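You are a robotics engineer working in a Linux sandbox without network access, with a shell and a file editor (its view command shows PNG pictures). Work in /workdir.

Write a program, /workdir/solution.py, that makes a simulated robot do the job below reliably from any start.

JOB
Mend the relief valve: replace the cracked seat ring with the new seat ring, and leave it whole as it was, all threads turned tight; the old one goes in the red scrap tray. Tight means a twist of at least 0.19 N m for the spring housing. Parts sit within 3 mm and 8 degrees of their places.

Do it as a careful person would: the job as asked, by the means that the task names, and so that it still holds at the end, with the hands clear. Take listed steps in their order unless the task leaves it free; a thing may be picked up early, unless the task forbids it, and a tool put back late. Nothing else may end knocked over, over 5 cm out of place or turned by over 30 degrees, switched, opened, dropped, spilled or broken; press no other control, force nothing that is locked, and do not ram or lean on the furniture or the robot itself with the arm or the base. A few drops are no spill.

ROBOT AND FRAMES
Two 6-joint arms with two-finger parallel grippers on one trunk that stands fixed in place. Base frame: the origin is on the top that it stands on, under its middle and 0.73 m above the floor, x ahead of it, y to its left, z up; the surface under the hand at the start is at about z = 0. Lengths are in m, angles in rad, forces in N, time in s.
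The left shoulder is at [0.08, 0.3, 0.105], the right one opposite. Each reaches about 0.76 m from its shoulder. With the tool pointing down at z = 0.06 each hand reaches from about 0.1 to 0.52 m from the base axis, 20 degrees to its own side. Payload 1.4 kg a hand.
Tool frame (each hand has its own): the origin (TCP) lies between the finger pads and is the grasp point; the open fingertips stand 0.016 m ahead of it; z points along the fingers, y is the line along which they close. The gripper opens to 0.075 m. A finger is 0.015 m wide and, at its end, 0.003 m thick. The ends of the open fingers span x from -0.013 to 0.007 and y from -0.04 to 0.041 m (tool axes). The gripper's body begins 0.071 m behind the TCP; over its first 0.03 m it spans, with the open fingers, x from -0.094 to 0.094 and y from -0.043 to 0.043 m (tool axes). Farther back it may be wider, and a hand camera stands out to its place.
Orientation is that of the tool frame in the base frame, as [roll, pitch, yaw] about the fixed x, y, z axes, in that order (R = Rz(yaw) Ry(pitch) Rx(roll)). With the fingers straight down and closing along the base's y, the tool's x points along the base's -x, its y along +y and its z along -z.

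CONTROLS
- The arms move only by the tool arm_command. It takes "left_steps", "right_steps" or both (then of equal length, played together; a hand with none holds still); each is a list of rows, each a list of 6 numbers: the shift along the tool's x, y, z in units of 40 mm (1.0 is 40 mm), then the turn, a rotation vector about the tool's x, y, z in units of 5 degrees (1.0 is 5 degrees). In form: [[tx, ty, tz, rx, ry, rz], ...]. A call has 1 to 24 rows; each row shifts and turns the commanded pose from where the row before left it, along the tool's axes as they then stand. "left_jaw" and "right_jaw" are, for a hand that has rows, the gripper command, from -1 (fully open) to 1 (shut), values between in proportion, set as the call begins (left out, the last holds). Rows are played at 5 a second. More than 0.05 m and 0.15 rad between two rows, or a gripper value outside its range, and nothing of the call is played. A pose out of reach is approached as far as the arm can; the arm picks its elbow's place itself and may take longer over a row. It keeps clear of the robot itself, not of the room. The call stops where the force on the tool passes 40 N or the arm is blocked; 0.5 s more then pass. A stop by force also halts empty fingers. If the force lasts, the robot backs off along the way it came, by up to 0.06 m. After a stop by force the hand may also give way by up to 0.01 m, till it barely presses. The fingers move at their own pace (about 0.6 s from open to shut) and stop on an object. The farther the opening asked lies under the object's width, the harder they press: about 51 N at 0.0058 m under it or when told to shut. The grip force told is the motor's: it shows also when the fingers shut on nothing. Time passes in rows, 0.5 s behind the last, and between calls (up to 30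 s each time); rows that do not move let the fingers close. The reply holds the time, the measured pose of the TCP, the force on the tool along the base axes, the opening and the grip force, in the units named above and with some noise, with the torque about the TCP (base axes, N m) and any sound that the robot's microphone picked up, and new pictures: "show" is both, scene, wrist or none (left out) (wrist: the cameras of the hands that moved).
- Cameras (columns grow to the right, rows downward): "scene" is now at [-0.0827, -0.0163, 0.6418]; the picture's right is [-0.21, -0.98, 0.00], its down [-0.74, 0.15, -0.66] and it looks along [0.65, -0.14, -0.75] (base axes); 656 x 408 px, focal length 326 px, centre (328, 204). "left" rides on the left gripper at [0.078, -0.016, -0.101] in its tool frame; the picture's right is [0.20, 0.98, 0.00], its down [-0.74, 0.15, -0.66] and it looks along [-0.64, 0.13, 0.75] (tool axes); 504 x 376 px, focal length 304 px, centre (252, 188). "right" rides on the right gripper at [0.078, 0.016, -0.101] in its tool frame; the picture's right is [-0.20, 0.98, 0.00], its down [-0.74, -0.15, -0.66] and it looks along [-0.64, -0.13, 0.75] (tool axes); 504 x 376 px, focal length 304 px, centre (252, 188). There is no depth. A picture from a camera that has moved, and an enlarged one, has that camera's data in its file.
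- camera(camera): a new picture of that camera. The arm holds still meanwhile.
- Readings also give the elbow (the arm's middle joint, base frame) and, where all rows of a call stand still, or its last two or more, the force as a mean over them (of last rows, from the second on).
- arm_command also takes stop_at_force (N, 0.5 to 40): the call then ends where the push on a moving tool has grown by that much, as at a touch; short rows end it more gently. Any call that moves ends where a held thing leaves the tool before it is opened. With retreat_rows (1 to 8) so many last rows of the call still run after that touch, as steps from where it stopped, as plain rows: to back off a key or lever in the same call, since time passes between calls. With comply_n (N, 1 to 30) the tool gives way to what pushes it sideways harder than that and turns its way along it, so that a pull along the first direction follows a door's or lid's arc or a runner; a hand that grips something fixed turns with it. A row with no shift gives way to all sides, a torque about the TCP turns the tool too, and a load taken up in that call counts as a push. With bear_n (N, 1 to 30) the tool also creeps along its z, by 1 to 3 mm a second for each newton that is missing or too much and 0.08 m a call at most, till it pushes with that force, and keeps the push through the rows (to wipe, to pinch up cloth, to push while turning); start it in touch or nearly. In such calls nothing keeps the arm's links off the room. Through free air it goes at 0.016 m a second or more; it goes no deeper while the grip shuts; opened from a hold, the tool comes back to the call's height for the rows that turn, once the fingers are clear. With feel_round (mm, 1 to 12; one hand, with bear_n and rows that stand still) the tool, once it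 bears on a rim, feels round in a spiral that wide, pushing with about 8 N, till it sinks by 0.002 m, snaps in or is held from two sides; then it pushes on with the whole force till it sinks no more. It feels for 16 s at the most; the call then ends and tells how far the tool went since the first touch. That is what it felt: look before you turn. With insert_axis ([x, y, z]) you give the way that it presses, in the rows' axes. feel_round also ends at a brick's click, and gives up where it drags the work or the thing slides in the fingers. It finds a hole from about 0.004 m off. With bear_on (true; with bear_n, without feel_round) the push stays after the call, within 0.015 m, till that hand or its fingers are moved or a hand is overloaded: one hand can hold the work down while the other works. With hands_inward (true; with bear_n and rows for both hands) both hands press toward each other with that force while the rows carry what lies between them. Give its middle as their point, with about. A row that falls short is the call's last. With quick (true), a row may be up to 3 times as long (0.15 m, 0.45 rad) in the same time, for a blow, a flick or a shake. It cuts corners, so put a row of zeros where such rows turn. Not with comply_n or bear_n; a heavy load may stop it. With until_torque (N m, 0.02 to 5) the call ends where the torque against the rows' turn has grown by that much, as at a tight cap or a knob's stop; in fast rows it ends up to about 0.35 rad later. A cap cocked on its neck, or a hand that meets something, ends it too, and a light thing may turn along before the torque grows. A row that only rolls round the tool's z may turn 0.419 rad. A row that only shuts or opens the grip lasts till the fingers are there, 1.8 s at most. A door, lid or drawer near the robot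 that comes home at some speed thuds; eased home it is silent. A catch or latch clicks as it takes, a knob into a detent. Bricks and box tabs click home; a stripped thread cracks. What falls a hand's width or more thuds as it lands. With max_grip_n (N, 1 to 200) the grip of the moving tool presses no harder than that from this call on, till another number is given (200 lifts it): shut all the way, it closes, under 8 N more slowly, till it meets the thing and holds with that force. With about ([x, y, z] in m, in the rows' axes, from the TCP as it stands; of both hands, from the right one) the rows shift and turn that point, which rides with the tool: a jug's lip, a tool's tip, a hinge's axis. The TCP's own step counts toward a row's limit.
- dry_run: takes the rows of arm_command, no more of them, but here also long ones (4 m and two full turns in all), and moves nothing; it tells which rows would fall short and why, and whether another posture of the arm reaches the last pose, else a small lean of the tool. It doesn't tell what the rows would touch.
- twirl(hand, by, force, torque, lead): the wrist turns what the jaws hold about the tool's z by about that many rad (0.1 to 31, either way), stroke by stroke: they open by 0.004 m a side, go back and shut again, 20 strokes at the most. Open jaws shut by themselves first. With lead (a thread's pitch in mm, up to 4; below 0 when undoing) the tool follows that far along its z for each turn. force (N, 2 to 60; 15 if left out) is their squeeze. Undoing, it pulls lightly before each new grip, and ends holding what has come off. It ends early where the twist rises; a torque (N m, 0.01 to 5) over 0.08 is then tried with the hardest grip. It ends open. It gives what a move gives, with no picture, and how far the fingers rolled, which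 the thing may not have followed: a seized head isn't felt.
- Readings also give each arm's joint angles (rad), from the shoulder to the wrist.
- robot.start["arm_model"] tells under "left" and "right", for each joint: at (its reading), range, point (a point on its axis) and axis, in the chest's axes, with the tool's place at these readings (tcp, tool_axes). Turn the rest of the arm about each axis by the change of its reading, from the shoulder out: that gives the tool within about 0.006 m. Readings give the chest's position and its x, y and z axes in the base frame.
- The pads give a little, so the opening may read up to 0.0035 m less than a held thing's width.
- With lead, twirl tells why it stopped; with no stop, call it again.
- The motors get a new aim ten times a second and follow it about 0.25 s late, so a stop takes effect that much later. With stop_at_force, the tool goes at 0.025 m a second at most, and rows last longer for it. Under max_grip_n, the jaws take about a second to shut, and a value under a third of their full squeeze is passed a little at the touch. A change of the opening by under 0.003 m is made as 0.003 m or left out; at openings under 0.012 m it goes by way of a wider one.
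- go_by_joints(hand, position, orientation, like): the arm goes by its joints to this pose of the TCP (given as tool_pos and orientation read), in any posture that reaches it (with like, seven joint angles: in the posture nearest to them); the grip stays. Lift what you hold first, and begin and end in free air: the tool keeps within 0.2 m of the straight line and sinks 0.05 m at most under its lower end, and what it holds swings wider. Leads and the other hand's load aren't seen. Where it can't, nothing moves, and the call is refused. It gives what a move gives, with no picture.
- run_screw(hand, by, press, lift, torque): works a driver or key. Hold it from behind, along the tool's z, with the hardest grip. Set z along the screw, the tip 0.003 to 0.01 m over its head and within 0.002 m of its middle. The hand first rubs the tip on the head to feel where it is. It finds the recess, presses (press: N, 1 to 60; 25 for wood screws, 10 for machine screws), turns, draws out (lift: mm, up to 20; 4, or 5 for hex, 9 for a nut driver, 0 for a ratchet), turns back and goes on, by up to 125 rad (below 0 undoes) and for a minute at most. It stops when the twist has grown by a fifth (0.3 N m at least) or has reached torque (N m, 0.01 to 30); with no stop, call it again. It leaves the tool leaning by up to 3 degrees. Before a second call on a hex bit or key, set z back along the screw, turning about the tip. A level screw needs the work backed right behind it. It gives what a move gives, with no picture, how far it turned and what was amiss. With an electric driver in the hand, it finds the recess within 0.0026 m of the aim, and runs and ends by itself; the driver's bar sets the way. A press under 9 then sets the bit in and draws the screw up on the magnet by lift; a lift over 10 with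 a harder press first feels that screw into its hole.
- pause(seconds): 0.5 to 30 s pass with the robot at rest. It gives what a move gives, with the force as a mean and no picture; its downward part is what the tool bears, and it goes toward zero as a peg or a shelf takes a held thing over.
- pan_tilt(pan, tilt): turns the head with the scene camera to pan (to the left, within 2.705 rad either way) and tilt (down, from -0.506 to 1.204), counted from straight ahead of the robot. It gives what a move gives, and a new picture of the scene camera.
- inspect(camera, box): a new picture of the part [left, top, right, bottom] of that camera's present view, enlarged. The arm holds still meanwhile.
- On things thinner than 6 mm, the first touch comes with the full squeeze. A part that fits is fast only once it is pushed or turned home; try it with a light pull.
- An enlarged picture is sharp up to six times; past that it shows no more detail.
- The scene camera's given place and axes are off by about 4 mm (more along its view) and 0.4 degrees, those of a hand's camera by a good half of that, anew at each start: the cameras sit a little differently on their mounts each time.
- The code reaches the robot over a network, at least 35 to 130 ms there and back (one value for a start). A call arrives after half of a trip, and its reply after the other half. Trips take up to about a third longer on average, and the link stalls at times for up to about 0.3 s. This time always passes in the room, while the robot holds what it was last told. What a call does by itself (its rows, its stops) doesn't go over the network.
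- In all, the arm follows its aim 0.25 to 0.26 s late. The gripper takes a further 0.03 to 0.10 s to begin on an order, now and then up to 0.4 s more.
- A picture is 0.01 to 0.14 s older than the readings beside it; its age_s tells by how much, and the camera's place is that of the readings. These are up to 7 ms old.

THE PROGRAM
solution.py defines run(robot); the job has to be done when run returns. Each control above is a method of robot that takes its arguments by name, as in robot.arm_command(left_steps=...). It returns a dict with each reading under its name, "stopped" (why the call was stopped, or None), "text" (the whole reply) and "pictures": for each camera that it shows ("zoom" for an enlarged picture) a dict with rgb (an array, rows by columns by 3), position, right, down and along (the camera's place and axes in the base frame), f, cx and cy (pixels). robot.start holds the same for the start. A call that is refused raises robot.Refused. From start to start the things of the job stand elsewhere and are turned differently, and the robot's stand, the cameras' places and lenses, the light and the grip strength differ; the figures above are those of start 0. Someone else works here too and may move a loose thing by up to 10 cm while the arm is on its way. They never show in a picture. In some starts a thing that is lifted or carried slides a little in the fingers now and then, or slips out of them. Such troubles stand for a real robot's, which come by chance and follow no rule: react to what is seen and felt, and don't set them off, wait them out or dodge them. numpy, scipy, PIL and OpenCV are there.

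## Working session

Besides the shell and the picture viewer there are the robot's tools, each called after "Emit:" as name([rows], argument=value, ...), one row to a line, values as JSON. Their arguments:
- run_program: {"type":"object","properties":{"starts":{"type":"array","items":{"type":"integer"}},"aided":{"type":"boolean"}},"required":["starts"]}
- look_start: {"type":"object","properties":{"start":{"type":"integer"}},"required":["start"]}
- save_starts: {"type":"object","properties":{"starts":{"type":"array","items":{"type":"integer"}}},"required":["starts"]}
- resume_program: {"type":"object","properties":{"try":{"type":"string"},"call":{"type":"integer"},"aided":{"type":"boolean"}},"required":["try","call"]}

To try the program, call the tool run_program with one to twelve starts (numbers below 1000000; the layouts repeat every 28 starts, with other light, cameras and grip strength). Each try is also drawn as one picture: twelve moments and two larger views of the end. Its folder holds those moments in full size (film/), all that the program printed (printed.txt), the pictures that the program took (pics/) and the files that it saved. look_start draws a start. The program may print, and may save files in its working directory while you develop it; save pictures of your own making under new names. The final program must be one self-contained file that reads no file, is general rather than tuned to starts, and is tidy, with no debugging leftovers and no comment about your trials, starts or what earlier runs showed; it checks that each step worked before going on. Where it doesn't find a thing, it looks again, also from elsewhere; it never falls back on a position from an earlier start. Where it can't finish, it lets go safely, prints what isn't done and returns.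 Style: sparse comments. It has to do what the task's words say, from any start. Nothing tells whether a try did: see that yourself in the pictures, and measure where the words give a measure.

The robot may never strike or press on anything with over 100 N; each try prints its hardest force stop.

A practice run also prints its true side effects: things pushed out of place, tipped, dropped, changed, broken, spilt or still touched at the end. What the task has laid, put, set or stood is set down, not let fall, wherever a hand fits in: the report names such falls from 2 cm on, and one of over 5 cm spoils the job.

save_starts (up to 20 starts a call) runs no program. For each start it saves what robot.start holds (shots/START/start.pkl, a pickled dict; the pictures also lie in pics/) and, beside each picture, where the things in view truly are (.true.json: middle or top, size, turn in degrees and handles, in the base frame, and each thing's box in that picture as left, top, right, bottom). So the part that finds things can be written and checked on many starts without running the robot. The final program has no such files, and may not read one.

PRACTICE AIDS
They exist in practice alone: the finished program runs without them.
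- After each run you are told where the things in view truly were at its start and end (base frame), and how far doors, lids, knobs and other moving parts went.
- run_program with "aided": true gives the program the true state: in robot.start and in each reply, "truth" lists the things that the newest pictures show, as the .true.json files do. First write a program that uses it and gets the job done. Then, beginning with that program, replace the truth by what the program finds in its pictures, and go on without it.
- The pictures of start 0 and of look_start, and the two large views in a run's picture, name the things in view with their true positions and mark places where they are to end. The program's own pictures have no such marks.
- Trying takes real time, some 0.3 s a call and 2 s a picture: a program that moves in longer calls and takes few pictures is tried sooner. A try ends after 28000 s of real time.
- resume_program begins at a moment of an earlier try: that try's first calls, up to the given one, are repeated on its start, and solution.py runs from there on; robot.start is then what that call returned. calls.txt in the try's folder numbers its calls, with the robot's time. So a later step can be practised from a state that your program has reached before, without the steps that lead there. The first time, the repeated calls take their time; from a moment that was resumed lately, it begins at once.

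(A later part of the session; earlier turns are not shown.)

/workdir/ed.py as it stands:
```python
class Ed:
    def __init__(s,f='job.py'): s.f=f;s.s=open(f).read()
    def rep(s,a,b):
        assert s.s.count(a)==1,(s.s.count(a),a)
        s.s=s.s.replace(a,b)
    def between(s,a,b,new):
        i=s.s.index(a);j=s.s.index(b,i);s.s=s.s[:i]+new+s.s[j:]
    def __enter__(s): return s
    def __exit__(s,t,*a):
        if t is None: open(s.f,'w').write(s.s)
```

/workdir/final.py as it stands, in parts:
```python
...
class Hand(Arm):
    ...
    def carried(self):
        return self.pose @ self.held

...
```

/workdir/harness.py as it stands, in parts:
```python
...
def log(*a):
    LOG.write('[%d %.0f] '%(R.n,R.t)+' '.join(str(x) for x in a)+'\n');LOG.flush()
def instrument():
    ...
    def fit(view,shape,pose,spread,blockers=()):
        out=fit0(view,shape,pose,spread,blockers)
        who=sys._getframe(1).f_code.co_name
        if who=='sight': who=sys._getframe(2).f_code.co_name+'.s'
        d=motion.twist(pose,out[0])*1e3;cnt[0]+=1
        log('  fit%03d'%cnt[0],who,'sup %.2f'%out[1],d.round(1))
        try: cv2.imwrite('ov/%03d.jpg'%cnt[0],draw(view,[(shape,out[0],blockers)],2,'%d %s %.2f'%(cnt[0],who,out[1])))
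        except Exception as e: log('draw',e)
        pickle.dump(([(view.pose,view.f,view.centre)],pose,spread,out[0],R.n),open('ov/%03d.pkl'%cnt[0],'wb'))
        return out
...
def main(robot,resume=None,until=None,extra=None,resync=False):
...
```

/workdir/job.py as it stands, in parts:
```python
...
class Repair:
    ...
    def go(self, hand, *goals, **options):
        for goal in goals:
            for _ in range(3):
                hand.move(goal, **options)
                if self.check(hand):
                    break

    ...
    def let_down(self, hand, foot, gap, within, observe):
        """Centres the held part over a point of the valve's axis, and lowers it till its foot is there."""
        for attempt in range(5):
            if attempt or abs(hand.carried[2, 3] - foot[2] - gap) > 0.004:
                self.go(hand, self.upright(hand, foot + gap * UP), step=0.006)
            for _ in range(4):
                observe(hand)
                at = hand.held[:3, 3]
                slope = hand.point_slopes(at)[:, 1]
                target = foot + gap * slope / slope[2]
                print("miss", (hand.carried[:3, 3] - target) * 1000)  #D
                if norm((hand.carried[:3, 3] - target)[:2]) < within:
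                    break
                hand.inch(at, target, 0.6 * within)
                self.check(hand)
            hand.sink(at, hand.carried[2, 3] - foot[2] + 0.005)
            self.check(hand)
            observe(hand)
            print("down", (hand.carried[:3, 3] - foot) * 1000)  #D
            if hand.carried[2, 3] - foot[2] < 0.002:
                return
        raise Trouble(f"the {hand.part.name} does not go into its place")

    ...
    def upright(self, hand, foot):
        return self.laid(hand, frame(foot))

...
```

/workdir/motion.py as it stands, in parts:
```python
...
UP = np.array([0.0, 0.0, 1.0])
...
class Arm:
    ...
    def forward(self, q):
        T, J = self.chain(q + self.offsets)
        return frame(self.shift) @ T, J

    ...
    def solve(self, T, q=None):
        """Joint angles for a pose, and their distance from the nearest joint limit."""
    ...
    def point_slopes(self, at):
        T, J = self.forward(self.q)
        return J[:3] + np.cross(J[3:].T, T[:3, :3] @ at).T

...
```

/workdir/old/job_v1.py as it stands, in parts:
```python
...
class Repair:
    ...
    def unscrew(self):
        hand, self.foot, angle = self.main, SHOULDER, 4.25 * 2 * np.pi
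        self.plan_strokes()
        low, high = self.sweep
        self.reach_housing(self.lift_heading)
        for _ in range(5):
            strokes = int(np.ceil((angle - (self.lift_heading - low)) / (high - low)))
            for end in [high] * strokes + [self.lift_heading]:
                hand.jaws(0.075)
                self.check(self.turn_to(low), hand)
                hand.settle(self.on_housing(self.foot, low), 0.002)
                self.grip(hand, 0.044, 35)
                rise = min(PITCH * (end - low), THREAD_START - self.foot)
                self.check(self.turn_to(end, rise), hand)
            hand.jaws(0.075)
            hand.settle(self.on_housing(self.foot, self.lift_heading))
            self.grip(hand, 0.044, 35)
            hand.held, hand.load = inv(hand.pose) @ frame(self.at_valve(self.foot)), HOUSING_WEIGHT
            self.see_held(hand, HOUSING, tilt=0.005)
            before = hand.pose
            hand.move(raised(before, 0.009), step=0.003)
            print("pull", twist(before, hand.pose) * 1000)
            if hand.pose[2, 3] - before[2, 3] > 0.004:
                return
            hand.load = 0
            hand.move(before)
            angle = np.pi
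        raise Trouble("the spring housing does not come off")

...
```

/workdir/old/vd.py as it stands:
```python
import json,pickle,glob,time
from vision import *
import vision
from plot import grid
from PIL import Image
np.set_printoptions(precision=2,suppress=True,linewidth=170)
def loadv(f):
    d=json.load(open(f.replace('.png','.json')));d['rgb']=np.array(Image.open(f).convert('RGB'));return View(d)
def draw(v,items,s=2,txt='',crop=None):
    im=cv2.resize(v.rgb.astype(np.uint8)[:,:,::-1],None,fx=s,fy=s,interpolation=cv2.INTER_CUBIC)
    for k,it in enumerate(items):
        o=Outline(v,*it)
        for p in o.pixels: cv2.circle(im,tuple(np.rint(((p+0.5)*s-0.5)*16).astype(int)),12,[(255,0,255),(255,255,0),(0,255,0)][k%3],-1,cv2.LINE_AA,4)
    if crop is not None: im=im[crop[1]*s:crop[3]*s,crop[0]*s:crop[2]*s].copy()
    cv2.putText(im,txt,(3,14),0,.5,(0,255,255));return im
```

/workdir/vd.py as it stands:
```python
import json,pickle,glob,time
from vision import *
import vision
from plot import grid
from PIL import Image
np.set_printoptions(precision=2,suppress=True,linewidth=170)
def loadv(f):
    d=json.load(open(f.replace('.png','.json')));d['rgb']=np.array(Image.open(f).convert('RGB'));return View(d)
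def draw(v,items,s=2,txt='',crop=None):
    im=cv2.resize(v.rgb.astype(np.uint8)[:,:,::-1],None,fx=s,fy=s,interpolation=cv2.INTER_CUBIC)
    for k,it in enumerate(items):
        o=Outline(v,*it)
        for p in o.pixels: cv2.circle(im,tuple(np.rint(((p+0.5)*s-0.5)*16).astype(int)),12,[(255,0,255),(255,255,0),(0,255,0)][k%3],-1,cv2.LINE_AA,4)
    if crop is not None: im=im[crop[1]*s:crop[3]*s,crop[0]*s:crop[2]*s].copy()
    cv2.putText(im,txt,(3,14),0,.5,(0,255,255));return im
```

Emit:
resume_program(try="034_start2", call=240)

```text
start 2: the program ran to its end; ended at 694 s after 202 calls; force stops 0; side effects: none; picture: runs/035_start2/film.png
truly, at the start (base frame, m): new seat ring middle [0.237, -0.038, 0.006], turned -57.0 degrees; spring housing middle [0.33, -0.02, 0.097], turned -90.0 degrees; scrap top [0.356, -0.222, 0.004], turned -104.0 degrees; red scrap tray middle [0.356, -0.222, 0.018], turned -104.0 degrees; small parts board middle [0.34, 0.2, 0.015], turned -90.0 degrees; hex key set middle [0.54, 0.4, 0.014], turned -80.0 degrees; spring clamp middle [0.369, 0.5, 0.012], turned -20.0 degrees; ear defenders middle [0.42, -0.51, 0.041], turned -78.0 degrees; relief valve leaflet middle [0.592, -0.131, 0.133], turned -91.0 degrees; air silencer middle [0.35, 0.705, 0.044], turned -90.0 degrees; wheel valve middle [0.261, 0.713, 0.045], turned -98.0 degrees
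truly, at the end (base frame, m): spring housing middle [0.33, -0.02, 0.097], turned -17.0 degrees; cracked seat ring middle [0.355, -0.223, 0.01], turned -122.0 degrees; scrap top [0.356, -0.222, 0.004], turned -104.0 degrees; red scrap tray middle [0.356, -0.222, 0.018], turned -104.0 degrees; small parts board middle [0.34, 0.2, 0.015], turned -90.0 degrees; ear defenders middle [0.42, -0.51, 0.041], turned -78.0 degrees; spring clamp middle [0.369, 0.5, 0.012], turned -20.0 degrees; hex key set middle [0.54, 0.4, 0.014], turned -80.0 degrees; relief valve leaflet middle [0.592, -0.131, 0.133], turned -91.0 degrees
```

```bash
cd /workdir && cat runs/035_start2/log.txt | grep -av '\.s sup 0\.[789]\|] stroke.*Mz -\?0\.[01]' | cut -c1-150
```

```text
[223 351]   fit001 find sup 0.14 [-3.7 -9.6 -0.1  0.   0.   0. ]
[224 351]   fit002 <genexpr> sup 0.85 [  -2.4   -2.5    1.2   -0.     0.  -119.3]
[224 351]   fit003 <genexpr> sup 0.22 [  -7.6   11.9    0.2   -0.    -0.  -515. ]
[224 351]   fit004 <genexpr> sup 0.17 [  3.6   7.3  -0.    0.   -0.  340.4]
[224 351]   fit005 <genexpr> sup 0.14 [  -9.5    0.6   -0.1    0.     0.  -157.3]
[224 351]   fit006 <genexpr> sup 0.09 [  1.5   0.5   0.    0.    0.  237.1]
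[224 351]   fit007 <genexpr> sup 0.53 [  2.9   9.3   0.3  -0.   -0.  423. ]
[224 351]   fit008 <genexpr> sup 0.54 [  5.5 -12.3   0.6  -0.    0.  -95.5]
[224 351]   fit009 <genexpr> sup 0.12 [   7.7  -10.1    0.2   -0.    -0.  -131.2]
[224 351]   fit010 <genexpr> sup 0.09 [   3.1  -10.7    0.1   -0.    -0.  -161.2]
[224 351]   fit011 <genexpr> sup 0.13 [   3.4   -0.5    0.     0.     0.  -158.7]
[224 351]   fit012 <genexpr> sup 0.09 [-13.2 -10.7  -0.2   0.    0.  245.8]
[224 351]   fit013 <genexpr> sup 0.85 [ -7.9 -23.2   1.2  -0.   -0.  404. ]
[226 356] righting 1.2 right lean [ 0.34 -0.04 -0.94] to [[ 0.71 -0.71  0.  ]
 [ 0.1   0.05  0.02]]
[230 366]   fit014 close_in sup 0.95 [-0.5 -2.  -1.4  0.  -0.  -0.5]
[232 367]   fit015 close_in sup 0.76 [-0.6  0.   0.1  0.  -0.   2.1]
[234 369]   fit016 close_in sup 0.77 [-0.5 -0.2  0.1 -0.   0.  -0.9]
[238 372]   fit017 see_held sup 0.72 [ -0.9  -0.    0.3  -1.8 -16.8 -12.2]
[238 372] held [-70.68  -1.2  -24.94] axis [0.95 0.01 0.33] op 44.5
[240 374]   fit018 see_held sup 0.76 [ -0.7  -1.1  -0.2  -1.7 -15.5  -5.7]
[240 374] held [-70.11  -1.34 -24.38] axis [0.95 0.02 0.31] op 44.5
[240 374] lift risen 10.5 slid [ 0.57 -0.15  0.56  0.58 18.1   5.54] op 44.5
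[242 376]   fit019 see_held sup 0.75 [-2.2 -0.9  0.5  1.6 16.  -0. ]
[242 376] held [-70.42  -1.39 -24.79] axis [0.95 0.02 0.32] op 44.5
[244 377]   fit020 see_held sup 0.76 [-2.  -0.8  0.2  1.   5.4  1.4]
[244 377] held [-70.62  -1.37 -24.83] axis [0.95 0.02 0.32] op 44.5
[246 378]   fit021 see_held sup 0.76 [-1.9 -0.8 -0.3  1.   3.6  1.9]
[246 378] held [-71.12  -1.31 -24.51] axis [0.95 0.01 0.32] op 44.5
[248 379]   fit022 see_held sup 0.75 [-1.9 -0.9 -0.1 -1.5 -4.2  1.3]
[248 379] held [-71.16  -1.31 -24.14] axis [0.95 0.01 0.32] op 44.5
[250 380]   fit023 see_held sup 0.71 [-1.9 -0.6  0.2  1.9  4.2  0.8]
[250 380] held [-71.32  -1.31 -24.06] axis [0.95 0.01 0.32] op 44.5
[252 381]   fit024 see_held sup 0.74 [-1.3 -0.9  0.1 -3.2 -5.7 -2. ]
[252 381] held [-71.03  -1.29 -23.83] axis [0.95 0.02 0.31] op 44.5
[254 382]   fit025 see_held sup 0.73 [-1.8 -0.3  0.2  5.6  8.2  1.7]
[254 382] held [-71.31  -1.24 -24.06] axis [0.95 0.01 0.32] op 44.5
[256 383]   fit026 see_held sup 0.73 [ -1.   -0.9   0.1  -8.1 -10.1  -3. ]
[256 383] held [-70.82  -1.26 -23.58] axis [0.95 0.02 0.3 ] op 44.5
[258 384]   fit027 see_held sup 0.75 [-1.9 -0.4  0.   5.4  5.6  0.9]
[258 384] held [-71.09  -1.3  -23.7 ] axis [0.95 0.02 0.31] op 44.5
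[260 385]   fit028 see_held sup 0.77 [-1.  -1.1 -0.4 -9.7 -9.9 -2. ]
[260 385] held [-70.53  -1.25 -23.33] axis [0.96 0.02 0.29] op 44.5
[262 386]   fit029 see_held sup 0.76 [-2.  -0.4  0.2  6.2  6.3  0.4]
[262 386] held [-70.77  -1.31 -23.58] axis [0.95 0.02 0.3 ] op 44.5
[272 400]   fit030 <genexpr> sup 0.11 [ -6.7  -3.7  -0.   -0.    0.  -65.1]
[272 400]   fit031 <genexpr> sup 0.11 [ -8.4   0.6   0.   -0.    0.  -14. ]
[272 400]   fit032 <genexpr> sup 0.11 [ 10.   -6.5  -0.1  -0.   -0.  -46.1]
[272 400]   fit033 <genexpr> sup 0.12 [  4.3 -10.1   0.1   0.   -0.  112.4]
[272 400]   fit034 <genexpr> sup 0.51 [  2.    2.5   0.3  -0.   -0.  271.2]
[272 400]   fit035 <genexpr> sup 0.49 [ -13.   -12.5    0.1   -0.    -0.  -248.3]
[272 400]   fit036 <genexpr> sup 0.14 [  -2.4  -19.7   -0.     0.    -0.  -179.3]
[272 400]   fit037 <genexpr> sup 0.10 [ -7.7  -0.4  -0.   -0.    0.  -22.5]
[272 400]   fit038 <genexpr> sup 0.09 [  9.4   3.    0.1  -0.    0.  201.3]
[272 400]   fit039 <genexpr> sup 0.11 [-9.3 -4.4  0.1  0.   0.  79.8]
[272 400]   fit040 <genexpr> sup 0.98 [-16.  -11.2   1.7  -0.   -0.  267.5]
[272 400]   fit041 <genexpr> sup 0.98 [  -0.8    4.     1.8    0.     0.  -255.8]
[274 404] righting 1.2 right lean [-0.45  0.44 -0.78] to [[0.   0.   1.  ]
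 [0.16 0.09 0.  ]]
[278 413]   fit042 close_in sup 0.73 [-0.3 -2.6 -0.6 -0.  -0.  -3.3]
[280 414]   fit043 close_in sup 0.55 [-0.6  0.3  0.3 -0.   0.  -2.3]
[282 416]   fit044 close_in sup 0.54 [ 0.2 -0.1  0.2 -0.   0.   0.6]
[286 420]   fit045 see_held sup 0.51 [  0.1  -0.9  -0.8  -5.8  -6.  -10.3]
[286 420]   fit046 see_held sup 0.51 [  0.8  -1.9   7.1  -8.3  -8.5 -15.4]
[286 420] held [-59.1   -0.84  46.56] axis [ 0.77  0.01 -0.64] op 44.1
[288 422]   fit047 see_held sup 0.45 [-2.5  1.7  1.   4.4  4.4  6.1]
[288 422]   fit048 see_held sup 0.46 [  1.1  -3.2   8.7 -11.3 -11.6  -7.3]
[288 422] held [-59.1   -0.84  46.56] axis [ 0.77  0.01 -0.64] op 44.1
[288 422] lift risen 13.1 slid [0. 0. 0. 0. 0. 0.] op 44.1
[290 423]   fit049 see_held sup 0.49 [-1.1 -0.2  0.9  3.   3.1 -3.7]
[290 423]   fit050 see_held sup 0.53 [ -0.5  -1.3   1.6 -53.4 -62.5  -9.4]
[290 423] held [-59.1   -0.84  46.56] axis [ 0.77  0.01 -0.64] op 44.1
[292 424]   fit051 see_held sup 0.56 [-0.4 -1.   0.8  2.7  0.4 -9.1]
[292 424]   fit052 see_held sup 0.54 [-0.4 -1.2  8.8  1.7 -0.3 -7.6]
[292 424] held [-58.51  -1.05  45.95] axis [ 0.77  0.02 -0.64] op 44.1
[294 426]   fit053 see_held sup 0.66 [-1.3 -0.8  0.9  1.2  1.  -1. ]
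[294 426]   fit054 see_held sup 0.65 [-1.3 -0.9  8.9  0.4  0.9  0.4]
[294 426] held [-58.32  -1.19  45.71] axis [ 0.77  0.02 -0.64] op 44.1
[296 427]   fit055 see_held sup 0.62 [-1.7 -0.7  0.6  0.9  2.6  0.8]
[296 427]   fit056 see_held sup 0.63 [-1.7 -0.8  8.6  0.4  2.9  1.6]
[296 427] held [-58.31  -1.24  45.82] axis [ 0.77  0.02 -0.64] op 44.1
[298 429]   fit057 see_held sup 0.61 [-1.5 -0.3  0.3  4.7 -0.4 -4.4]
[298 429]   fit058 see_held sup 0.64 [-1.6 -0.4  8.3  3.4  0.1 -3. ]
[298 429] held [-58.39  -2.02  45.79] axis [ 0.77  0.03 -0.64] op 44.1
[300 430]   fit059 see_held sup 0.57 [-0.9  0.3 -0.3  9.1 -9.5 -7.8]
[300 430]   fit060 see_held sup 0.55 [-5.1  0.   3.2 -6.7 35.9 13.3]
[300 430] held [-57.94  -3.52  46.35] axis [ 0.76  0.05 -0.65] op 44.1
[302 432]   fit061 see_held sup 0.80 [ -0.8  -0.2   0.1   6.1 -10.8  -3.4]
[302 432] held [-57.21  -4.44  46.8 ] axis [ 0.75  0.06 -0.65] op 44.1
[304 433]   fit062 see_held sup 0.74 [ -0.4  -0.2  -0.8   6.2 -15.4  -1.5]
[304 433] held [-56.31  -5.46  48.19] axis [ 0.74  0.07 -0.67] op 44.1
[306 435]   fit063 see_held sup 0.88 [  0.1  -0.5  -0.6   4.7 -19.3   6.3]
[306 435] held [-55.13  -6.14  49.85] axis [ 0.73  0.08 -0.68] op 44.1
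[308 436]   fit064 see_held sup 0.82 [ -0.5  -0.4  -0.7   6.  -13.4   4.8]
[308 436] held [-54.33  -6.95  51.02] axis [ 0.71  0.09 -0.69] op 44.1
[310 437]   fit065 see_held sup 0.78 [ -0.5  -0.4  -0.5   5.9 -13.4   5.5]
[310 437] held [-53.51  -7.72  52.11] axis [ 0.7   0.09 -0.7 ] op 44.1
[322 454]   fit066 find sup 0.98 [-9.9 -2.9 -0.6  0.   0.   0. ]
[324 458] choose [ 0.15  0.08 -0.  ] swing 0.00 lean 0.45 merit 3.0
[327 464]   fit067 close_in sup 0.89 [0.4 2.9 1.8 0.  0.  0. ]
[329 466]   fit068 close_in sup 0.90 [-1.  -0.2 -0.6  0.   0.   0. ]
[331 467]   fit069 close_in sup 0.85 [-1.  -0.3  0.3  0.   0.   0. ]
[334 471]   fit070 see_held sup 0.84 [-1.   1.1  0.8 18.2 -6.4 -0. ]
[334 471] held [30.23  0.09 72.41] axis [-0.41  0.   -0.91] op 44.9
[336 472]   fit071 see_held sup 0.86 [-1.1  0.2  0.6  5.8  2.7  0.1]
[336 472] held [29.98  0.1  72.6 ] axis [-0.41  0.   -0.91] op 44.9
[336 472] lift risen 11.2 slid [-0.25  0.01  0.19 -1.49 -4.73  0.01] op 44.9
[338 474]   fit072 see_held sup 0.77 [-1.3 -0.1  0.1 -3.   0.6 -0. ]
[338 474] held [30.08  0.01 72.67] axis [-0.41  0.   -0.91] op 44.9
[340 477]   fit073 see_held sup 0.85 [-0.8  0.6  0.3  6.4  2.6  0.1]
[340 477] held [29.93  0.24 72.8 ] axis [-0.41 -0.   -0.91] op 44.9
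[340 477] choose [ 0.33 -0.02  0.  ] swing 0.00 lean 0.55 merit 3.0
[343 481]   fit075 watch_housing sup 1.00 [-0.1 -1.1 -0.1 -1.6  2.7  0. ]
[343 481] housing at [  1.47   0.09 157.32] [-11.78 -10.64]
[345 482]   fit077 watch_housing sup 0.97 [ 0.6 -0.9 -0.  -4.   4.3 -0. ]
[345 482] housing at [ -1.48  -1.55 136.46] [13.01  8.93]
[345 482] miss [-0.54 -0.61 -3.54]
[347 484]   fit079 watch_housing sup 0.96 [-0.2 -0.2  0.1 -5.8  5.4 -0. ]
[347 484] housing at [ -0.77  -1.79 120.14] [49.37 47.69]
[347 484] down [-0.77 -1.79 -3.86]
[349 486]   fit081 watch_housing sup 0.96 [-0.3 -0.7 -1.4 -3.5  5.6 -0. ]
[349 486] housing at [-1.82 -1.31 88.94] [15.93 11.43]
[349 486] miss [-2.35 -1.85 -4.06]
[354 490]   fit083 watch_housing sup 0.95 [ 0.3  0.1  0.3 -0.9 -1.4  0. ]
[354 490] housing at [ 0.06  0.72 91.16] [7.58 1.47]
[354 490] miss [-0.39  0.26 -1.84]
[356 492]   fit085 watch_housing sup 0.94 [-0.4  0.7  0.6  1.4 -2.6  0. ]
[356 492] housing at [-1.67 -0.51 72.25] [39.75 40.27]
[356 492] down [-1.67 -0.51 -3.75]
[357 492]   fit087 watch_housing sup 0.95 [-0.2  0.2  0.   0.7  0.  -0. ]
[357 492] housing at [-1.87 -0.32 72.29] [39.77 39.6 ]
[357 492] miss [-2.69 -1.14  2.29]
[362 496]   fit089 watch_housing sup 0.94 [-0.5  0.3 -0.3 -1.1  0.8 -0. ]
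[362 496] housing at [ 0.01  1.12 70.63] [36.46 39.47]
[362 496] miss [-0.84  0.27  0.63]
[364 498]   fit091 watch_housing sup 0.97 [ 0.8 -0.1  0.4  1.3 -3.6  0. ]
[364 498] housing at [ 0.34 -0.86 56.77] [53.14 70.53]
[364 498] down [ 0.34 -0.86 -0.23]
[412 676]   STOP arm_command stopped in row 12 (right hand): the torque grew by the amount asked; the commanded pose is now the measured one
[416 688]   STOP arm_command stopped in row 17 (right hand): the torque grew by the amount asked; the commanded pose is now the measured one
[421 694]   fit094 screw_on sup 0.87 [-0.8  0.1  1.   0.   0.   0. ]
[421 694]   fit095 screw_on sup 0.97 [ 0.   0.  -1.7  0.   0.   0. ]
[421 694] final foot 50.3
[421 694] left offsets [10.87  7.96  3.88  4.49 58.33  9.21] shift [ 2.88 -4.26 -0.92]
[421 694] right offsets [  5.77   8.89  -8.81 -30.77  27.45 -39.83] shift [-8.96 -1.62  1.67]
[421 694] end
```

View /workdir/runs/035_start2/film.png

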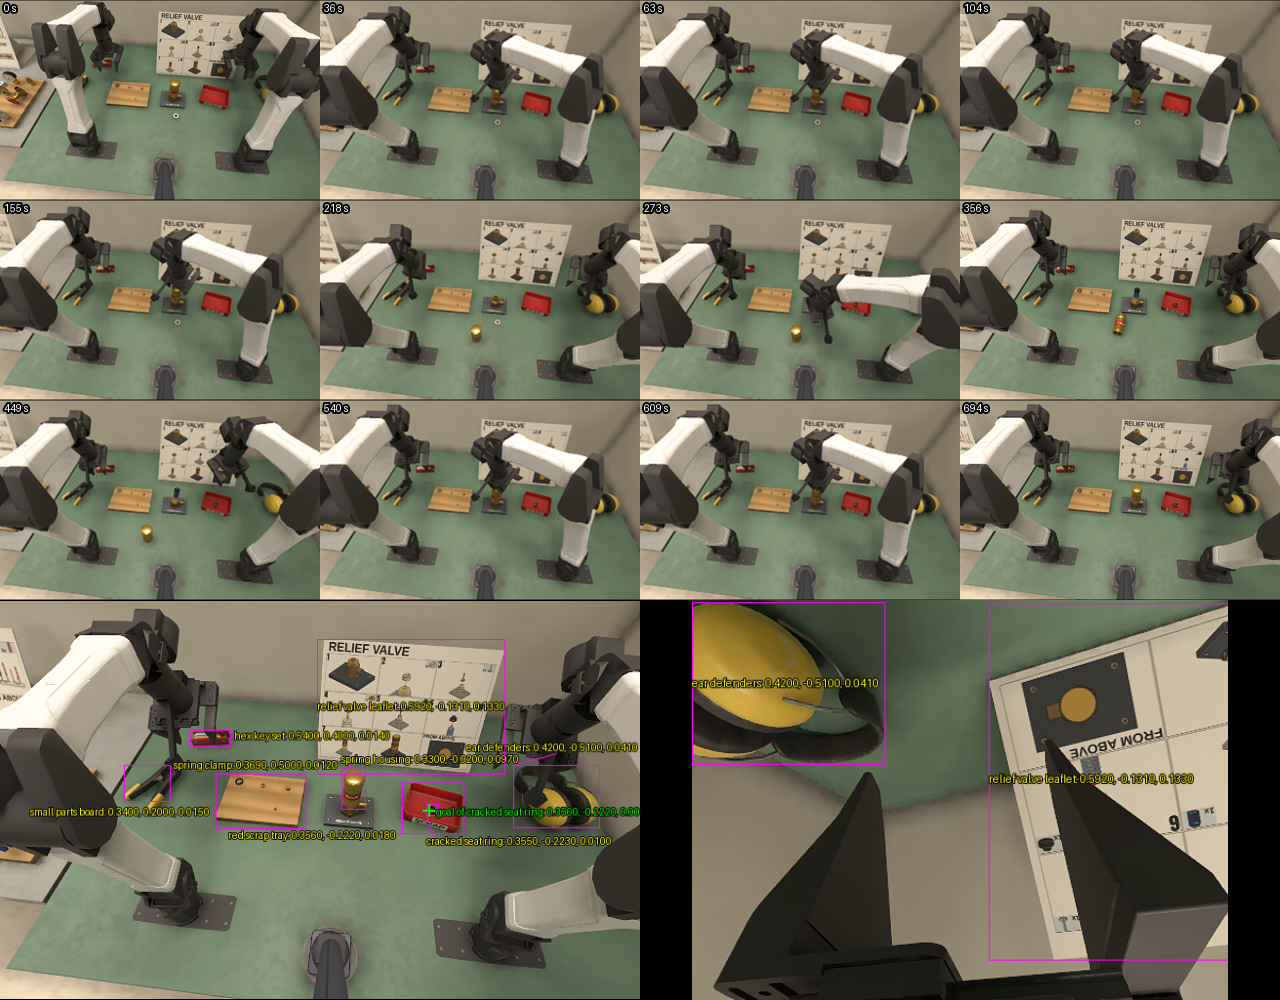

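```bash
cd /workdir && python - <<'EOF'
from ed import Ed
with Ed() as e:
    e.rep('''        for attempt in range(5):
            if attempt or abs(hand.carried[2, 3] - foot[2] - gap) > 0.004:
                self.go(hand, self.upright(hand, foot + gap * UP), step=0.006)
''','''        for _ in range(5):
            q = hand.solve(self.upright(hand, foot), hand.q)[0]
            q[1] += gap / hand.point_slopes(hand.held[:3, 3])[2, 1]
            self.go(hand, hand.forward(q)[0], step=0.006)
''')
with Ed('harness.py') as e:
    e.rep("        if who=='sight':","        if who=='<genexpr>':\n            who=sys._getframe(3).f_code.co_name\n            if out[1]<0.6: return out\n        if who=='sight':")
EOF
cat > solution.py <<'EOF'
import sys; sys.path.insert(0,'/workdir')
import harness
def run(robot): harness.main(robot)
EOF
cat > sumup.sh <<'EOF'
#!/bin/bash
# one-glance summary of runs
for d in runs/$1*; do echo "## $d $(grep -a '== ' $d/log.txt | tail -1) $(tail -1 $d/log.txt)"; grep -a 'Trouble\|Error\|slipped\|slid back\|does not\|beside\|righting\|final foot\|in tray F\|SOUND\|STOP' $d/log.txt | grep -av 'torque grew\|^    \|^  File' | cut -c1-130; done
EOF
chmod +x sumup.sh
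```

```text
(no output)
```

Emit:
run_program(starts=[1,3,4,5,6,7,8,9,10,11,12,13])

```text
start 1: the program ran to its end; ended at 570 s after 353 calls; force stops 0; side effects: none; picture: runs/036_start1/film.png
truly, at the start (base frame, m): new seat ring middle [0.235, 0.106, 0.006], turned 126.0 degrees; spring housing middle [0.33, 0.18, 0.097], turned -90.0 degrees; scrap top [0.329, -0.14, 0.004], turned -97.0 degrees; ear defenders middle [0.42, -0.31, 0.041], turned -78.0 degrees; small parts board middle [0.34, 0.4, 0.015], turned -90.0 degrees; red scrap tray middle [0.329, -0.14, 0.018], turned -97.0 degrees; relief valve leaflet middle [0.56, 0.105, 0.133], turned -101.0 degrees; hex key set middle [0.54, 0.6, 0.014], turned -80.0 degrees; spring clamp middle [0.369, 0.7, 0.012], turned -20.0 degrees
truly, at the end (base frame, m): valve poppet middle [0.33, 0.179, 0.101], turned -90.0 degrees; spring plate middle [0.33, 0.179, 0.086], turned -90.0 degrees; spring housing middle [0.33, 0.18, 0.097], turned -30.0 degrees; cracked seat ring middle [0.333, -0.141, 0.01], turned -128.0 degrees; scrap top [0.33, -0.14, 0.004], turned -97.0 degrees; ear defenders middle [0.42, -0.31, 0.041], turned -78.0 degrees; small parts board middle [0.34, 0.4, 0.015], turned -90.0 degrees; red scrap tray middle [0.33, -0.14, 0.018], turned -97.0 degrees; spring clamp middle [0.369, 0.7, 0.012], turned -20.0 degrees; hex key set middle [0.54, 0.6, 0.014], turned -80.0 degrees; relief valve leaflet middle [0.56, 0.105, 0.133], turned -101.0 degrees

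start 3: the program ran to its end; ended at 598 s after 343 calls; force stops 0; side effects: none; picture: runs/036_start3/film.png
truly, at the start (base frame, m): new seat ring middle [0.262, 0.027, 0.006], turned 68.0 degrees; spring housing middle [0.33, 0.18, 0.097], turned -90.0 degrees; scrap top [0.372, -0.132, 0.004], turned -67.0 degrees; ear defenders middle [0.42, -0.31, 0.041], turned -78.0 degrees; small parts board middle [0.34, 0.4, 0.015], turned -90.0 degrees; red scrap tray middle [0.372, -0.132, 0.018], turned -67.0 degrees; relief valve leaflet middle [0.604, 0.085, 0.133], turned -85.0 degrees; hex key set middle [0.54, 0.6, 0.014], turned -80.0 degrees; spring clamp middle [0.369, 0.7, 0.012], turned -20.0 degrees
truly, at the end (base frame, m): valve poppet middle [0.33, 0.179, 0.101], turned -89.0 degrees; spring plate middle [0.33, 0.18, 0.086], turned -89.0 degrees; spring housing middle [0.33, 0.18, 0.097], turned -33.0 degrees; cracked seat ring middle [0.374, -0.136, 0.01], turned -127.0 degrees; scrap top [0.373, -0.133, 0.004], turned -67.0 degrees; ear defenders middle [0.42, -0.31, 0.041], turned -78.0 degrees; small parts board middle [0.34, 0.4, 0.015], turned -90.0 degrees; red scrap tray middle [0.373, -0.133, 0.018], turned -67.0 degrees; spring clamp middle [0.369, 0.7, 0.012], turned -20.0 degrees; hex key set middle [0.54, 0.6, 0.014], turned -80.0 degrees

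start 4: the program ran to its end; ended at 545 s after 286 calls; force stops 0; side effects: none; picture: runs/036_start4/film.png
truly, at the start (base frame, m): new seat ring middle [0.229, 0.007, 0.006], turned -173.0 degrees; spring housing middle [0.33, -0.02, 0.097], turned -90.0 degrees; scrap top [0.288, -0.186, 0.004], turned 7.0 degrees; small parts board middle [0.34, 0.2, 0.015], turned -90.0 degrees; red scrap tray middle [0.288, -0.186, 0.018], turned 7.0 degrees; hex key set middle [0.54, 0.4, 0.014], turned -80.0 degrees; spring clamp middle [0.369, 0.5, 0.012], turned -20.0 degrees; ear defenders middle [0.42, -0.51, 0.041], turned -78.0 degrees; relief valve leaflet middle [0.612, -0.145, 0.133], turned -94.0 degrees; air silencer middle [0.35, 0.705, 0.044], turned -90.0 degrees; wheel valve middle [0.261, 0.713, 0.045], turned -98.0 degrees
truly, at the end (base frame, m): spring housing middle [0.33, -0.02, 0.097], turned 12.0 degrees; cracked seat ring middle [0.292, -0.185, 0.01], turned -110.0 degrees; scrap top [0.288, -0.186, 0.004], turned 7.0 degrees; small parts board middle [0.34, 0.2, 0.015], turned -90.0 degrees; ear defenders middle [0.42, -0.51, 0.041], turned -78.0 degrees; red scrap tray middle [0.288, -0.186, 0.018], turned 7.0 degrees; spring clamp middle [0.369, 0.5, 0.012], turned -20.0 degrees; hex key set middle [0.54, 0.4, 0.014], turned -80.0 degrees; relief valve leaflet middle [0.612, -0.145, 0.133], turned -94.0 degrees

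start 5: the program ran to its end; ended at 577 s after 346 calls; force stops 0; side effects: none; picture: runs/036_start5/film.png
truly, at the start (base frame, m): new seat ring middle [0.251, -0.111, 0.006], turned 75.0 degrees; spring housing middle [0.33, -0.02, 0.097], turned -90.0 degrees; scrap top [0.317, -0.221, 0.004], turned -87.0 degrees; small parts board middle [0.34, 0.2, 0.015], turned -90.0 degrees; red scrap tray middle [0.317, -0.221, 0.018], turned -87.0 degrees; hex key set middle [0.54, 0.4, 0.014], turned -80.0 degrees; spring clamp middle [0.369, 0.5, 0.012], turned -20.0 degrees; ear defenders middle [0.42, -0.51, 0.041], turned -78.0 degrees; relief valve leaflet middle [0.549, 0.003, 0.133], turned -89.0 degrees
truly, at the end (base frame, m): spring housing middle [0.33, -0.02, 0.097], turned 6.0 degrees; cracked seat ring middle [0.316, -0.223, 0.01], turned -120.0 degrees; scrap top [0.317, -0.221, 0.004], turned -87.0 degrees; red scrap tray middle [0.317, -0.221, 0.018], turned -87.0 degrees; small parts board middle [0.34, 0.2, 0.015], turned -90.0 degrees; ear defenders middle [0.42, -0.51, 0.041], turned -78.0 degrees; spring clamp middle [0.369, 0.5, 0.012], turned -20.0 degrees; hex key set middle [0.54, 0.4, 0.014], turned -80.0 degrees; relief valve leaflet middle [0.549, 0.003, 0.133], turned -89.0 degrees

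start 6: the program ran to its end; ended at 616 s after 365 calls; force stops 0; side effects: none; picture: runs/036_start6/film.png
truly, at the start (base frame, m): new seat ring middle [0.227, 0.238, 0.006], turned -133.0 degrees; spring housing middle [0.33, 0.18, 0.097], turned -90.0 degrees; scrap top [0.343, -0.117, 0.004], turned -64.0 degrees; ear defenders middle [0.42, -0.31, 0.041], turned -78.0 degrees; small parts board middle [0.34, 0.4, 0.015], turned -90.0 degrees; red scrap tray middle [0.343, -0.117, 0.018], turned -64.0 degrees; relief valve leaflet middle [0.592, 0.071, 0.133], turned -99.0 degrees; hex key set middle [0.54, 0.6, 0.014], turned -80.0 degrees; spring clamp middle [0.369, 0.7, 0.012], turned -20.0 degrees
truly, at the end (base frame, m): valve poppet middle [0.33, 0.179, 0.101], turned -91.0 degrees; spring plate middle [0.33, 0.179, 0.086], turned -91.0 degrees; spring housing middle [0.33, 0.18, 0.097], turned -13.0 degrees; cracked seat ring middle [0.345, -0.114, 0.01], turned -131.0 degrees; scrap top [0.343, -0.117, 0.004], turned -64.0 degrees; ear defenders middle [0.42, -0.31, 0.041], turned -78.0 degrees; small parts board middle [0.34, 0.4, 0.015], turned -90.0 degrees; red scrap tray middle [0.343, -0.117, 0.018], turned -64.0 degrees; spring clamp middle [0.369, 0.7, 0.012], turned -20.0 degrees; hex key set middle [0.54, 0.6, 0.014], turned -80.0 degrees; relief valve leaflet middle [0.592, 0.071, 0.133], turned -99.0 degrees

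start 7: the program ran to its end; ended at 365 s after 239 calls; force stops 0; side effects: none; picture: runs/036_start7/film.png
truly, at the start (base frame, m): new seat ring middle [0.325, -0.016, 0.006], turned 150.0 degrees; spring housing middle [0.33, 0.18, 0.097], turned -90.0 degrees; scrap top [0.283, -0.127, 0.004], turned -95.0 degrees; ear defenders middle [0.42, -0.31, 0.041], turned -78.0 degrees; small parts board middle [0.34, 0.4, 0.015], turned -90.0 degrees; red scrap tray middle [0.283, -0.127, 0.018], turned -95.0 degrees; relief valve leaflet middle [0.581, 0.047, 0.133], turned -80.0 degrees; hex key set middle [0.54, 0.6, 0.014], turned -80.0 degrees; spring clamp middle [0.369, 0.7, 0.012], turned -20.0 degrees
truly, at the end (base frame, m): valve poppet middle [0.33, 0.18, 0.101], turned -89.0 degrees; spring plate middle [0.33, 0.18, 0.086], turned -89.0 degrees; valve spring middle [0.33, 0.18, 0.105], turned -89.0 degrees; spring button middle [0.331, 0.18, 0.128], turned -89.0 degrees; spring housing middle [0.185, 0.05, 0.047], turned -77.0 degrees; cracked seat ring middle [0.278, -0.128, 0.01], turned -131.0 degrees; scrap top [0.277, -0.13, 0.004], turned -95.0 degrees; ear defenders middle [0.42, -0.31, 0.041], turned -78.0 degrees; small parts board middle [0.34, 0.4, 0.015], turned -90.0 degrees; red scrap tray middle [0.277, -0.13, 0.018], turned -95.0 degrees; spring clamp middle [0.369, 0.7, 0.012], turned -20.0 degrees; hex key set middle [0.54, 0.6, 0.014], turned -80.0 degrees; relief valve leaflet middle [0.581, 0.047, 0.133], turned -80.0 degrees
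e 739, in fit_housing
    self.transfer(self.main, CASE, self.put_housing_on, lambda: CASE in self.fitted and self.foot == THREAD_START)
    ~~~~~~~~~~~~~^^^^^^^^^^^^^^^^^^^^^^^^^^^^^^^^^^^^^^^^^^^^^^^^^^^^^^^^^^^^^^^^^^^^^^^^^^^^^^^^^^^^^^^^^^^^^^^^^
  File "/workdir/job.py", line 397, in transfer
    self.fetch(hand, part)
    ~~~~~~~~~~^^^^^^^^^^^^
  File "/workdir/job.py", line 376, in fetch
    if self.pick_up(hand, part):
       ~~~~~~~~~~~~^^^^^^^^^^^^
  File "/workdir/job.py", line 329, in pick_up
    raise Trouble(f"the {part.name} is lost")
motion.Trouble: the spring housing is lost

start 8: the program ran to its end; ended at 583 s after 350 calls; force stops 0; side effects: none; picture: runs/036_start8/film.png
truly, at the start (base frame, m): new seat ring middle [0.424, 0.066, 0.006], turned 86.0 degrees; spring housing middle [0.33, -0.02, 0.097], turned -90.0 degrees; scrap top [0.373, -0.186, 0.004], turned 0.0 degrees; small parts board middle [0.34, 0.2, 0.015], turned -90.0 degrees; red scrap tray middle [0.373, -0.186, 0.018], turned 0.0 degrees; hex key set middle [0.54, 0.4, 0.014], turned -80.0 degrees; spring clamp middle [0.369, 0.5, 0.012], turned -20.0 degrees; ear defenders middle [0.42, -0.51, 0.041], turned -78.0 degrees; relief valve leaflet middle [0.573, 0.107, 0.133], turned -90.0 degrees; air silencer middle [0.35, 0.705, 0.044], turned -90.0 degrees; wheel valve middle [0.261, 0.713, 0.045], turned -98.0 degrees
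truly, at the end (base frame, m): spring housing middle [0.33, -0.02, 0.097], turned 1.0 degrees; cracked seat ring middle [0.371, -0.183, 0.01], turned -115.0 degrees; scrap top [0.373, -0.186, 0.004], turned 0.0 degrees; small parts board middle [0.34, 0.2, 0.015], turned -90.0 degrees; red scrap tray middle [0.373, -0.186, 0.018], turned 0.0 degrees; ear defenders middle [0.42, -0.51, 0.041], turned -78.0 degrees; spring clamp middle [0.369, 0.5, 0.012], turned -20.0 degrees; hex key set middle [0.54, 0.4, 0.014], turned -80.0 degrees; relief valve leaflet middle [0.573, 0.107, 0.133], turned -90.0 degrees

start 9: the program ran to its end; ended at 309 s after 220 calls; force stops 0; side effects: rf seat is still touched; rf poppet is still touched; picture: runs/036_start9/film.png
truly, at the start (base frame, m): new seat ring middle [0.447, 0.033, 0.006], turned 123.0 degrees; spring housing middle [0.33, -0.02, 0.097], turned -90.0 degrees; scrap top [0.244, -0.226, 0.004], turned -127.0 degrees; small parts board middle [0.34, 0.2, 0.015], turned -90.0 degrees; red scrap tray middle [0.244, -0.226, 0.018], turned -127.0 degrees; hex key set middle [0.54, 0.4, 0.014], turned -80.0 degrees; spring clamp middle [0.369, 0.5, 0.012], turned -20.0 degrees; ear defenders middle [0.42, -0.51, 0.041], turned -78.0 degrees; relief valve leaflet middle [0.591, -0.034, 0.133], turned -86.0 degrees
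truly, at the end (base frame, m): new seat ring middle [0.332, -0.018, 0.073], turned 174.0 degrees; valve poppet middle [0.365, 0.32, 0.161], turned -33.0 degrees; spring housing middle [0.393, -0.148, 0.047], turned -20.0 degrees; cracked seat ring middle [0.246, -0.225, 0.01], turned -135.0 degrees; scrap top [0.244, -0.226, 0.004], turned -127.0 degrees; small parts board middle [0.34, 0.2, 0.015], turned -90.0 degrees; spring clamp middle [0.369, 0.5, 0.012], turned -20.0 degrees; red scrap tray middle [0.244, -0.226, 0.018], turned -127.0 degrees; hex key set middle [0.54, 0.4, 0.014], turned -80.0 degrees; relief valve leaflet middle [0.591, -0.034, 0.133], turned -86.0 degrees
(J,st)
                 ~~~~~~~~~~~~~^^
  File "/workdir/job.py", line 733, in fit_new_ring
    self.transfer(self.main, NEW, self.seat)
    ~~~~~~~~~~~~~^^^^^^^^^^^^^^^^^^^^^^^^^^^
  File "/workdir/job.py", line 399, in transfer
    return put(hand)
  File "/workdir/job.py", line 708, in seat
    self.let_down(hand, foot, 0.0085, 0.0008, self.watch_seat)
    ~~~~~~~~~~~~~^^^^^^^^^^^^^^^^^^^^^^^^^^^^^^^^^^^^^^^^^^^^^
  File "/workdir/job.py", line 434, in let_down
    raise Trouble(f"the {hand.part.name} does not go into its place")
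motion.Trouble: the new seat ring does not go into its place

start 10: the program ran to its end; ended at 543 s after 286 calls; force stops 0; side effects: none; picture: runs/036_start10/film.png
truly, at the start (base frame, m): new seat ring middle [0.408, 0.024, 0.006], turned -24.0 degrees; spring housing middle [0.33, -0.02, 0.097], turned -90.0 degrees; scrap top [0.168, -0.104, 0.004], turned -52.0 degrees; small parts board middle [0.34, 0.2, 0.015], turned -90.0 degrees; hex key set middle [0.54, 0.4, 0.014], turned -80.0 degrees; spring clamp middle [0.369, 0.5, 0.012], turned -20.0 degrees; ear defenders middle [0.42, -0.51, 0.041], turned -78.0 degrees; relief valve leaflet middle [0.59, 0.076, 0.133], turned -93.0 degrees; red scrap tray middle [0.168, -0.104, 0.018], turned -52.0 degrees; air silencer middle [0.35, 0.705, 0.044], turned -90.0 degrees; wheel valve middle [0.261, 0.713, 0.045], turned -98.0 degrees
truly, at the end (base frame, m): spring housing middle [0.33, -0.02, 0.097], turned -4.0 degrees; cracked seat ring middle [0.168, -0.105, 0.01], turned -84.0 degrees; scrap top [0.168, -0.104, 0.004], turned -52.0 degrees; small parts board middle [0.34, 0.2, 0.015], turned -90.0 degrees; ear defenders middle [0.42, -0.51, 0.041], turned -78.0 degrees; spring clamp middle [0.369, 0.5, 0.012], turned -20.0 degrees; hex key set middle [0.54, 0.4, 0.014], turned -80.0 degrees; relief valve leaflet middle [0.59, 0.076, 0.133], turned -93.0 degrees; red scrap tray middle [0.168, -0.104, 0.018], turned -52.0 degrees

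start 11: the program ran to its end; ended at 572 s after 319 calls; force stops 0; side effects: none; picture: runs/036_start11/film.png
truly, at the start (base frame, m): new seat ring middle [0.412, -0.104, 0.006], turned -84.0 degrees; spring housing middle [0.33, -0.02, 0.097], turned -90.0 degrees; scrap top [0.161, 0.004, 0.004], turned -60.0 degrees; small parts board middle [0.34, 0.2, 0.015], turned -90.0 degrees; hex key set middle [0.54, 0.4, 0.014], turned -80.0 degrees; spring clamp middle [0.369, 0.5, 0.012], turned -20.0 degrees; ear defenders middle [0.42, -0.51, 0.041], turned -78.0 degrees; relief valve leaflet middle [0.593, -0.146, 0.133], turned -93.0 degrees; red scrap tray middle [0.161, 0.004, 0.018], turned -60.0 degrees; air silencer middle [0.35, 0.705, 0.044], turned -90.0 degrees; wheel valve middle [0.261, 0.713, 0.045], turned -98.0 degrees
truly, at the end (base frame, m): spring housing middle [0.33, -0.02, 0.097], turned 5.0 degrees; cracked seat ring middle [0.165, 0.003, 0.01], turned -65.0 degrees; scrap top [0.161, 0.004, 0.004], turned -60.0 degrees; small parts board middle [0.34, 0.2, 0.015], turned -90.0 degrees; ear defenders middle [0.42, -0.51, 0.041], turned -78.0 degrees; spring clamp middle [0.369, 0.5, 0.012], turned -20.0 degrees; hex key set middle [0.54, 0.4, 0.014], turned -80.0 degrees; relief valve leaflet middle [0.593, -0.146, 0.133], turned -93.0 degrees; red scrap tray middle [0.161, 0.004, 0.018], turned -60.0 degrees

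start 12: the program ran to its end; ended at 524 s after 288 calls; force stops 0; side effects: none; picture: runs/036_start12/film.png
truly, at the start (base frame, m): new seat ring middle [0.401, -0.05, 0.006], turned 37.0 degrees; spring housing middle [0.33, -0.02, 0.097], turned -90.0 degrees; scrap top [0.342, -0.226, 0.004], turned -115.0 degrees; red scrap tray middle [0.342, -0.226, 0.018], turned -115.0 degrees; small parts board middle [0.34, 0.2, 0.015], turned -90.0 degrees; hex key set middle [0.54, 0.4, 0.014], turned -80.0 degrees; spring clamp middle [0.369, 0.5, 0.012], turned -20.0 degrees; ear defenders middle [0.42, -0.51, 0.041], turned -78.0 degrees; relief valve leaflet middle [0.614, -0.119, 0.133], turned -88.0 degrees
truly, at the end (base frame, m): spring housing middle [0.33, -0.02, 0.097], turned 4.0 degrees; cracked seat ring middle [0.344, -0.227, 0.01], turned -122.0 degrees; scrap top [0.342, -0.226, 0.004], turned -115.0 degrees; red scrap tray middle [0.342, -0.226, 0.018], turned -115.0 degrees; small parts board middle [0.34, 0.2, 0.015], turned -90.0 degrees; ear defenders middle [0.42, -0.51, 0.041], turned -78.0 degrees; spring clamp middle [0.369, 0.5, 0.012], turned -20.0 degrees; hex key set middle [0.54, 0.4, 0.014], turned -80.0 degrees; relief valve leaflet middle [0.614, -0.119, 0.133], turned -88.0 degrees

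start 13: the program ran to its end; ended at 546 s after 312 calls; force stops 0; side effects: none; picture: runs/036_start13/film.png
truly, at the start (base frame, m): new seat ring middle [0.236, 0.069, 0.006], turned 152.0 degrees; spring housing middle [0.33, -0.02, 0.097], turned -90.0 degrees; scrap top [0.272, -0.191, 0.004], turned -73.0 degrees; small parts board middle [0.34, 0.2, 0.015], turned -90.0 degrees; red scrap tray middle [0.272, -0.191, 0.018], turned -73.0 degrees; hex key set middle [0.54, 0.4, 0.014], turned -80.0 degrees; spring clamp middle [0.369, 0.5, 0.012], turned -20.0 degrees; ear defenders middle [0.42, -0.51, 0.041], turned -78.0 degrees; relief valve leaflet middle [0.566, -0.022, 0.133], turned -102.0 degrees; air silencer middle [0.35, 0.705, 0.044], turned -90.0 degrees; wheel valve middle [0.261, 0.713, 0.045], turned -98.0 degrees
truly, at the end (base frame, m): spring housing middle [0.33, -0.02, 0.097], turned 5.0 degrees; cracked seat ring middle [0.272, -0.188, 0.01], turned -109.0 degrees; scrap top [0.272, -0.19, 0.004], turned -73.0 degrees; small parts board middle [0.34, 0.2, 0.015], turned -90.0 degrees; ear defenders middle [0.42, -0.51, 0.041], turned -78.0 degrees; red scrap tray middle [0.272, -0.19, 0.018], turned -73.0 degrees; spring clamp middle [0.369, 0.5, 0.012], turned -20.0 degrees; hex key set middle [0.54, 0.4, 0.014], turned -80.0 degrees; relief valve leaflet middle [0.566, -0.022, 0.133], turned -102.0 degrees
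```

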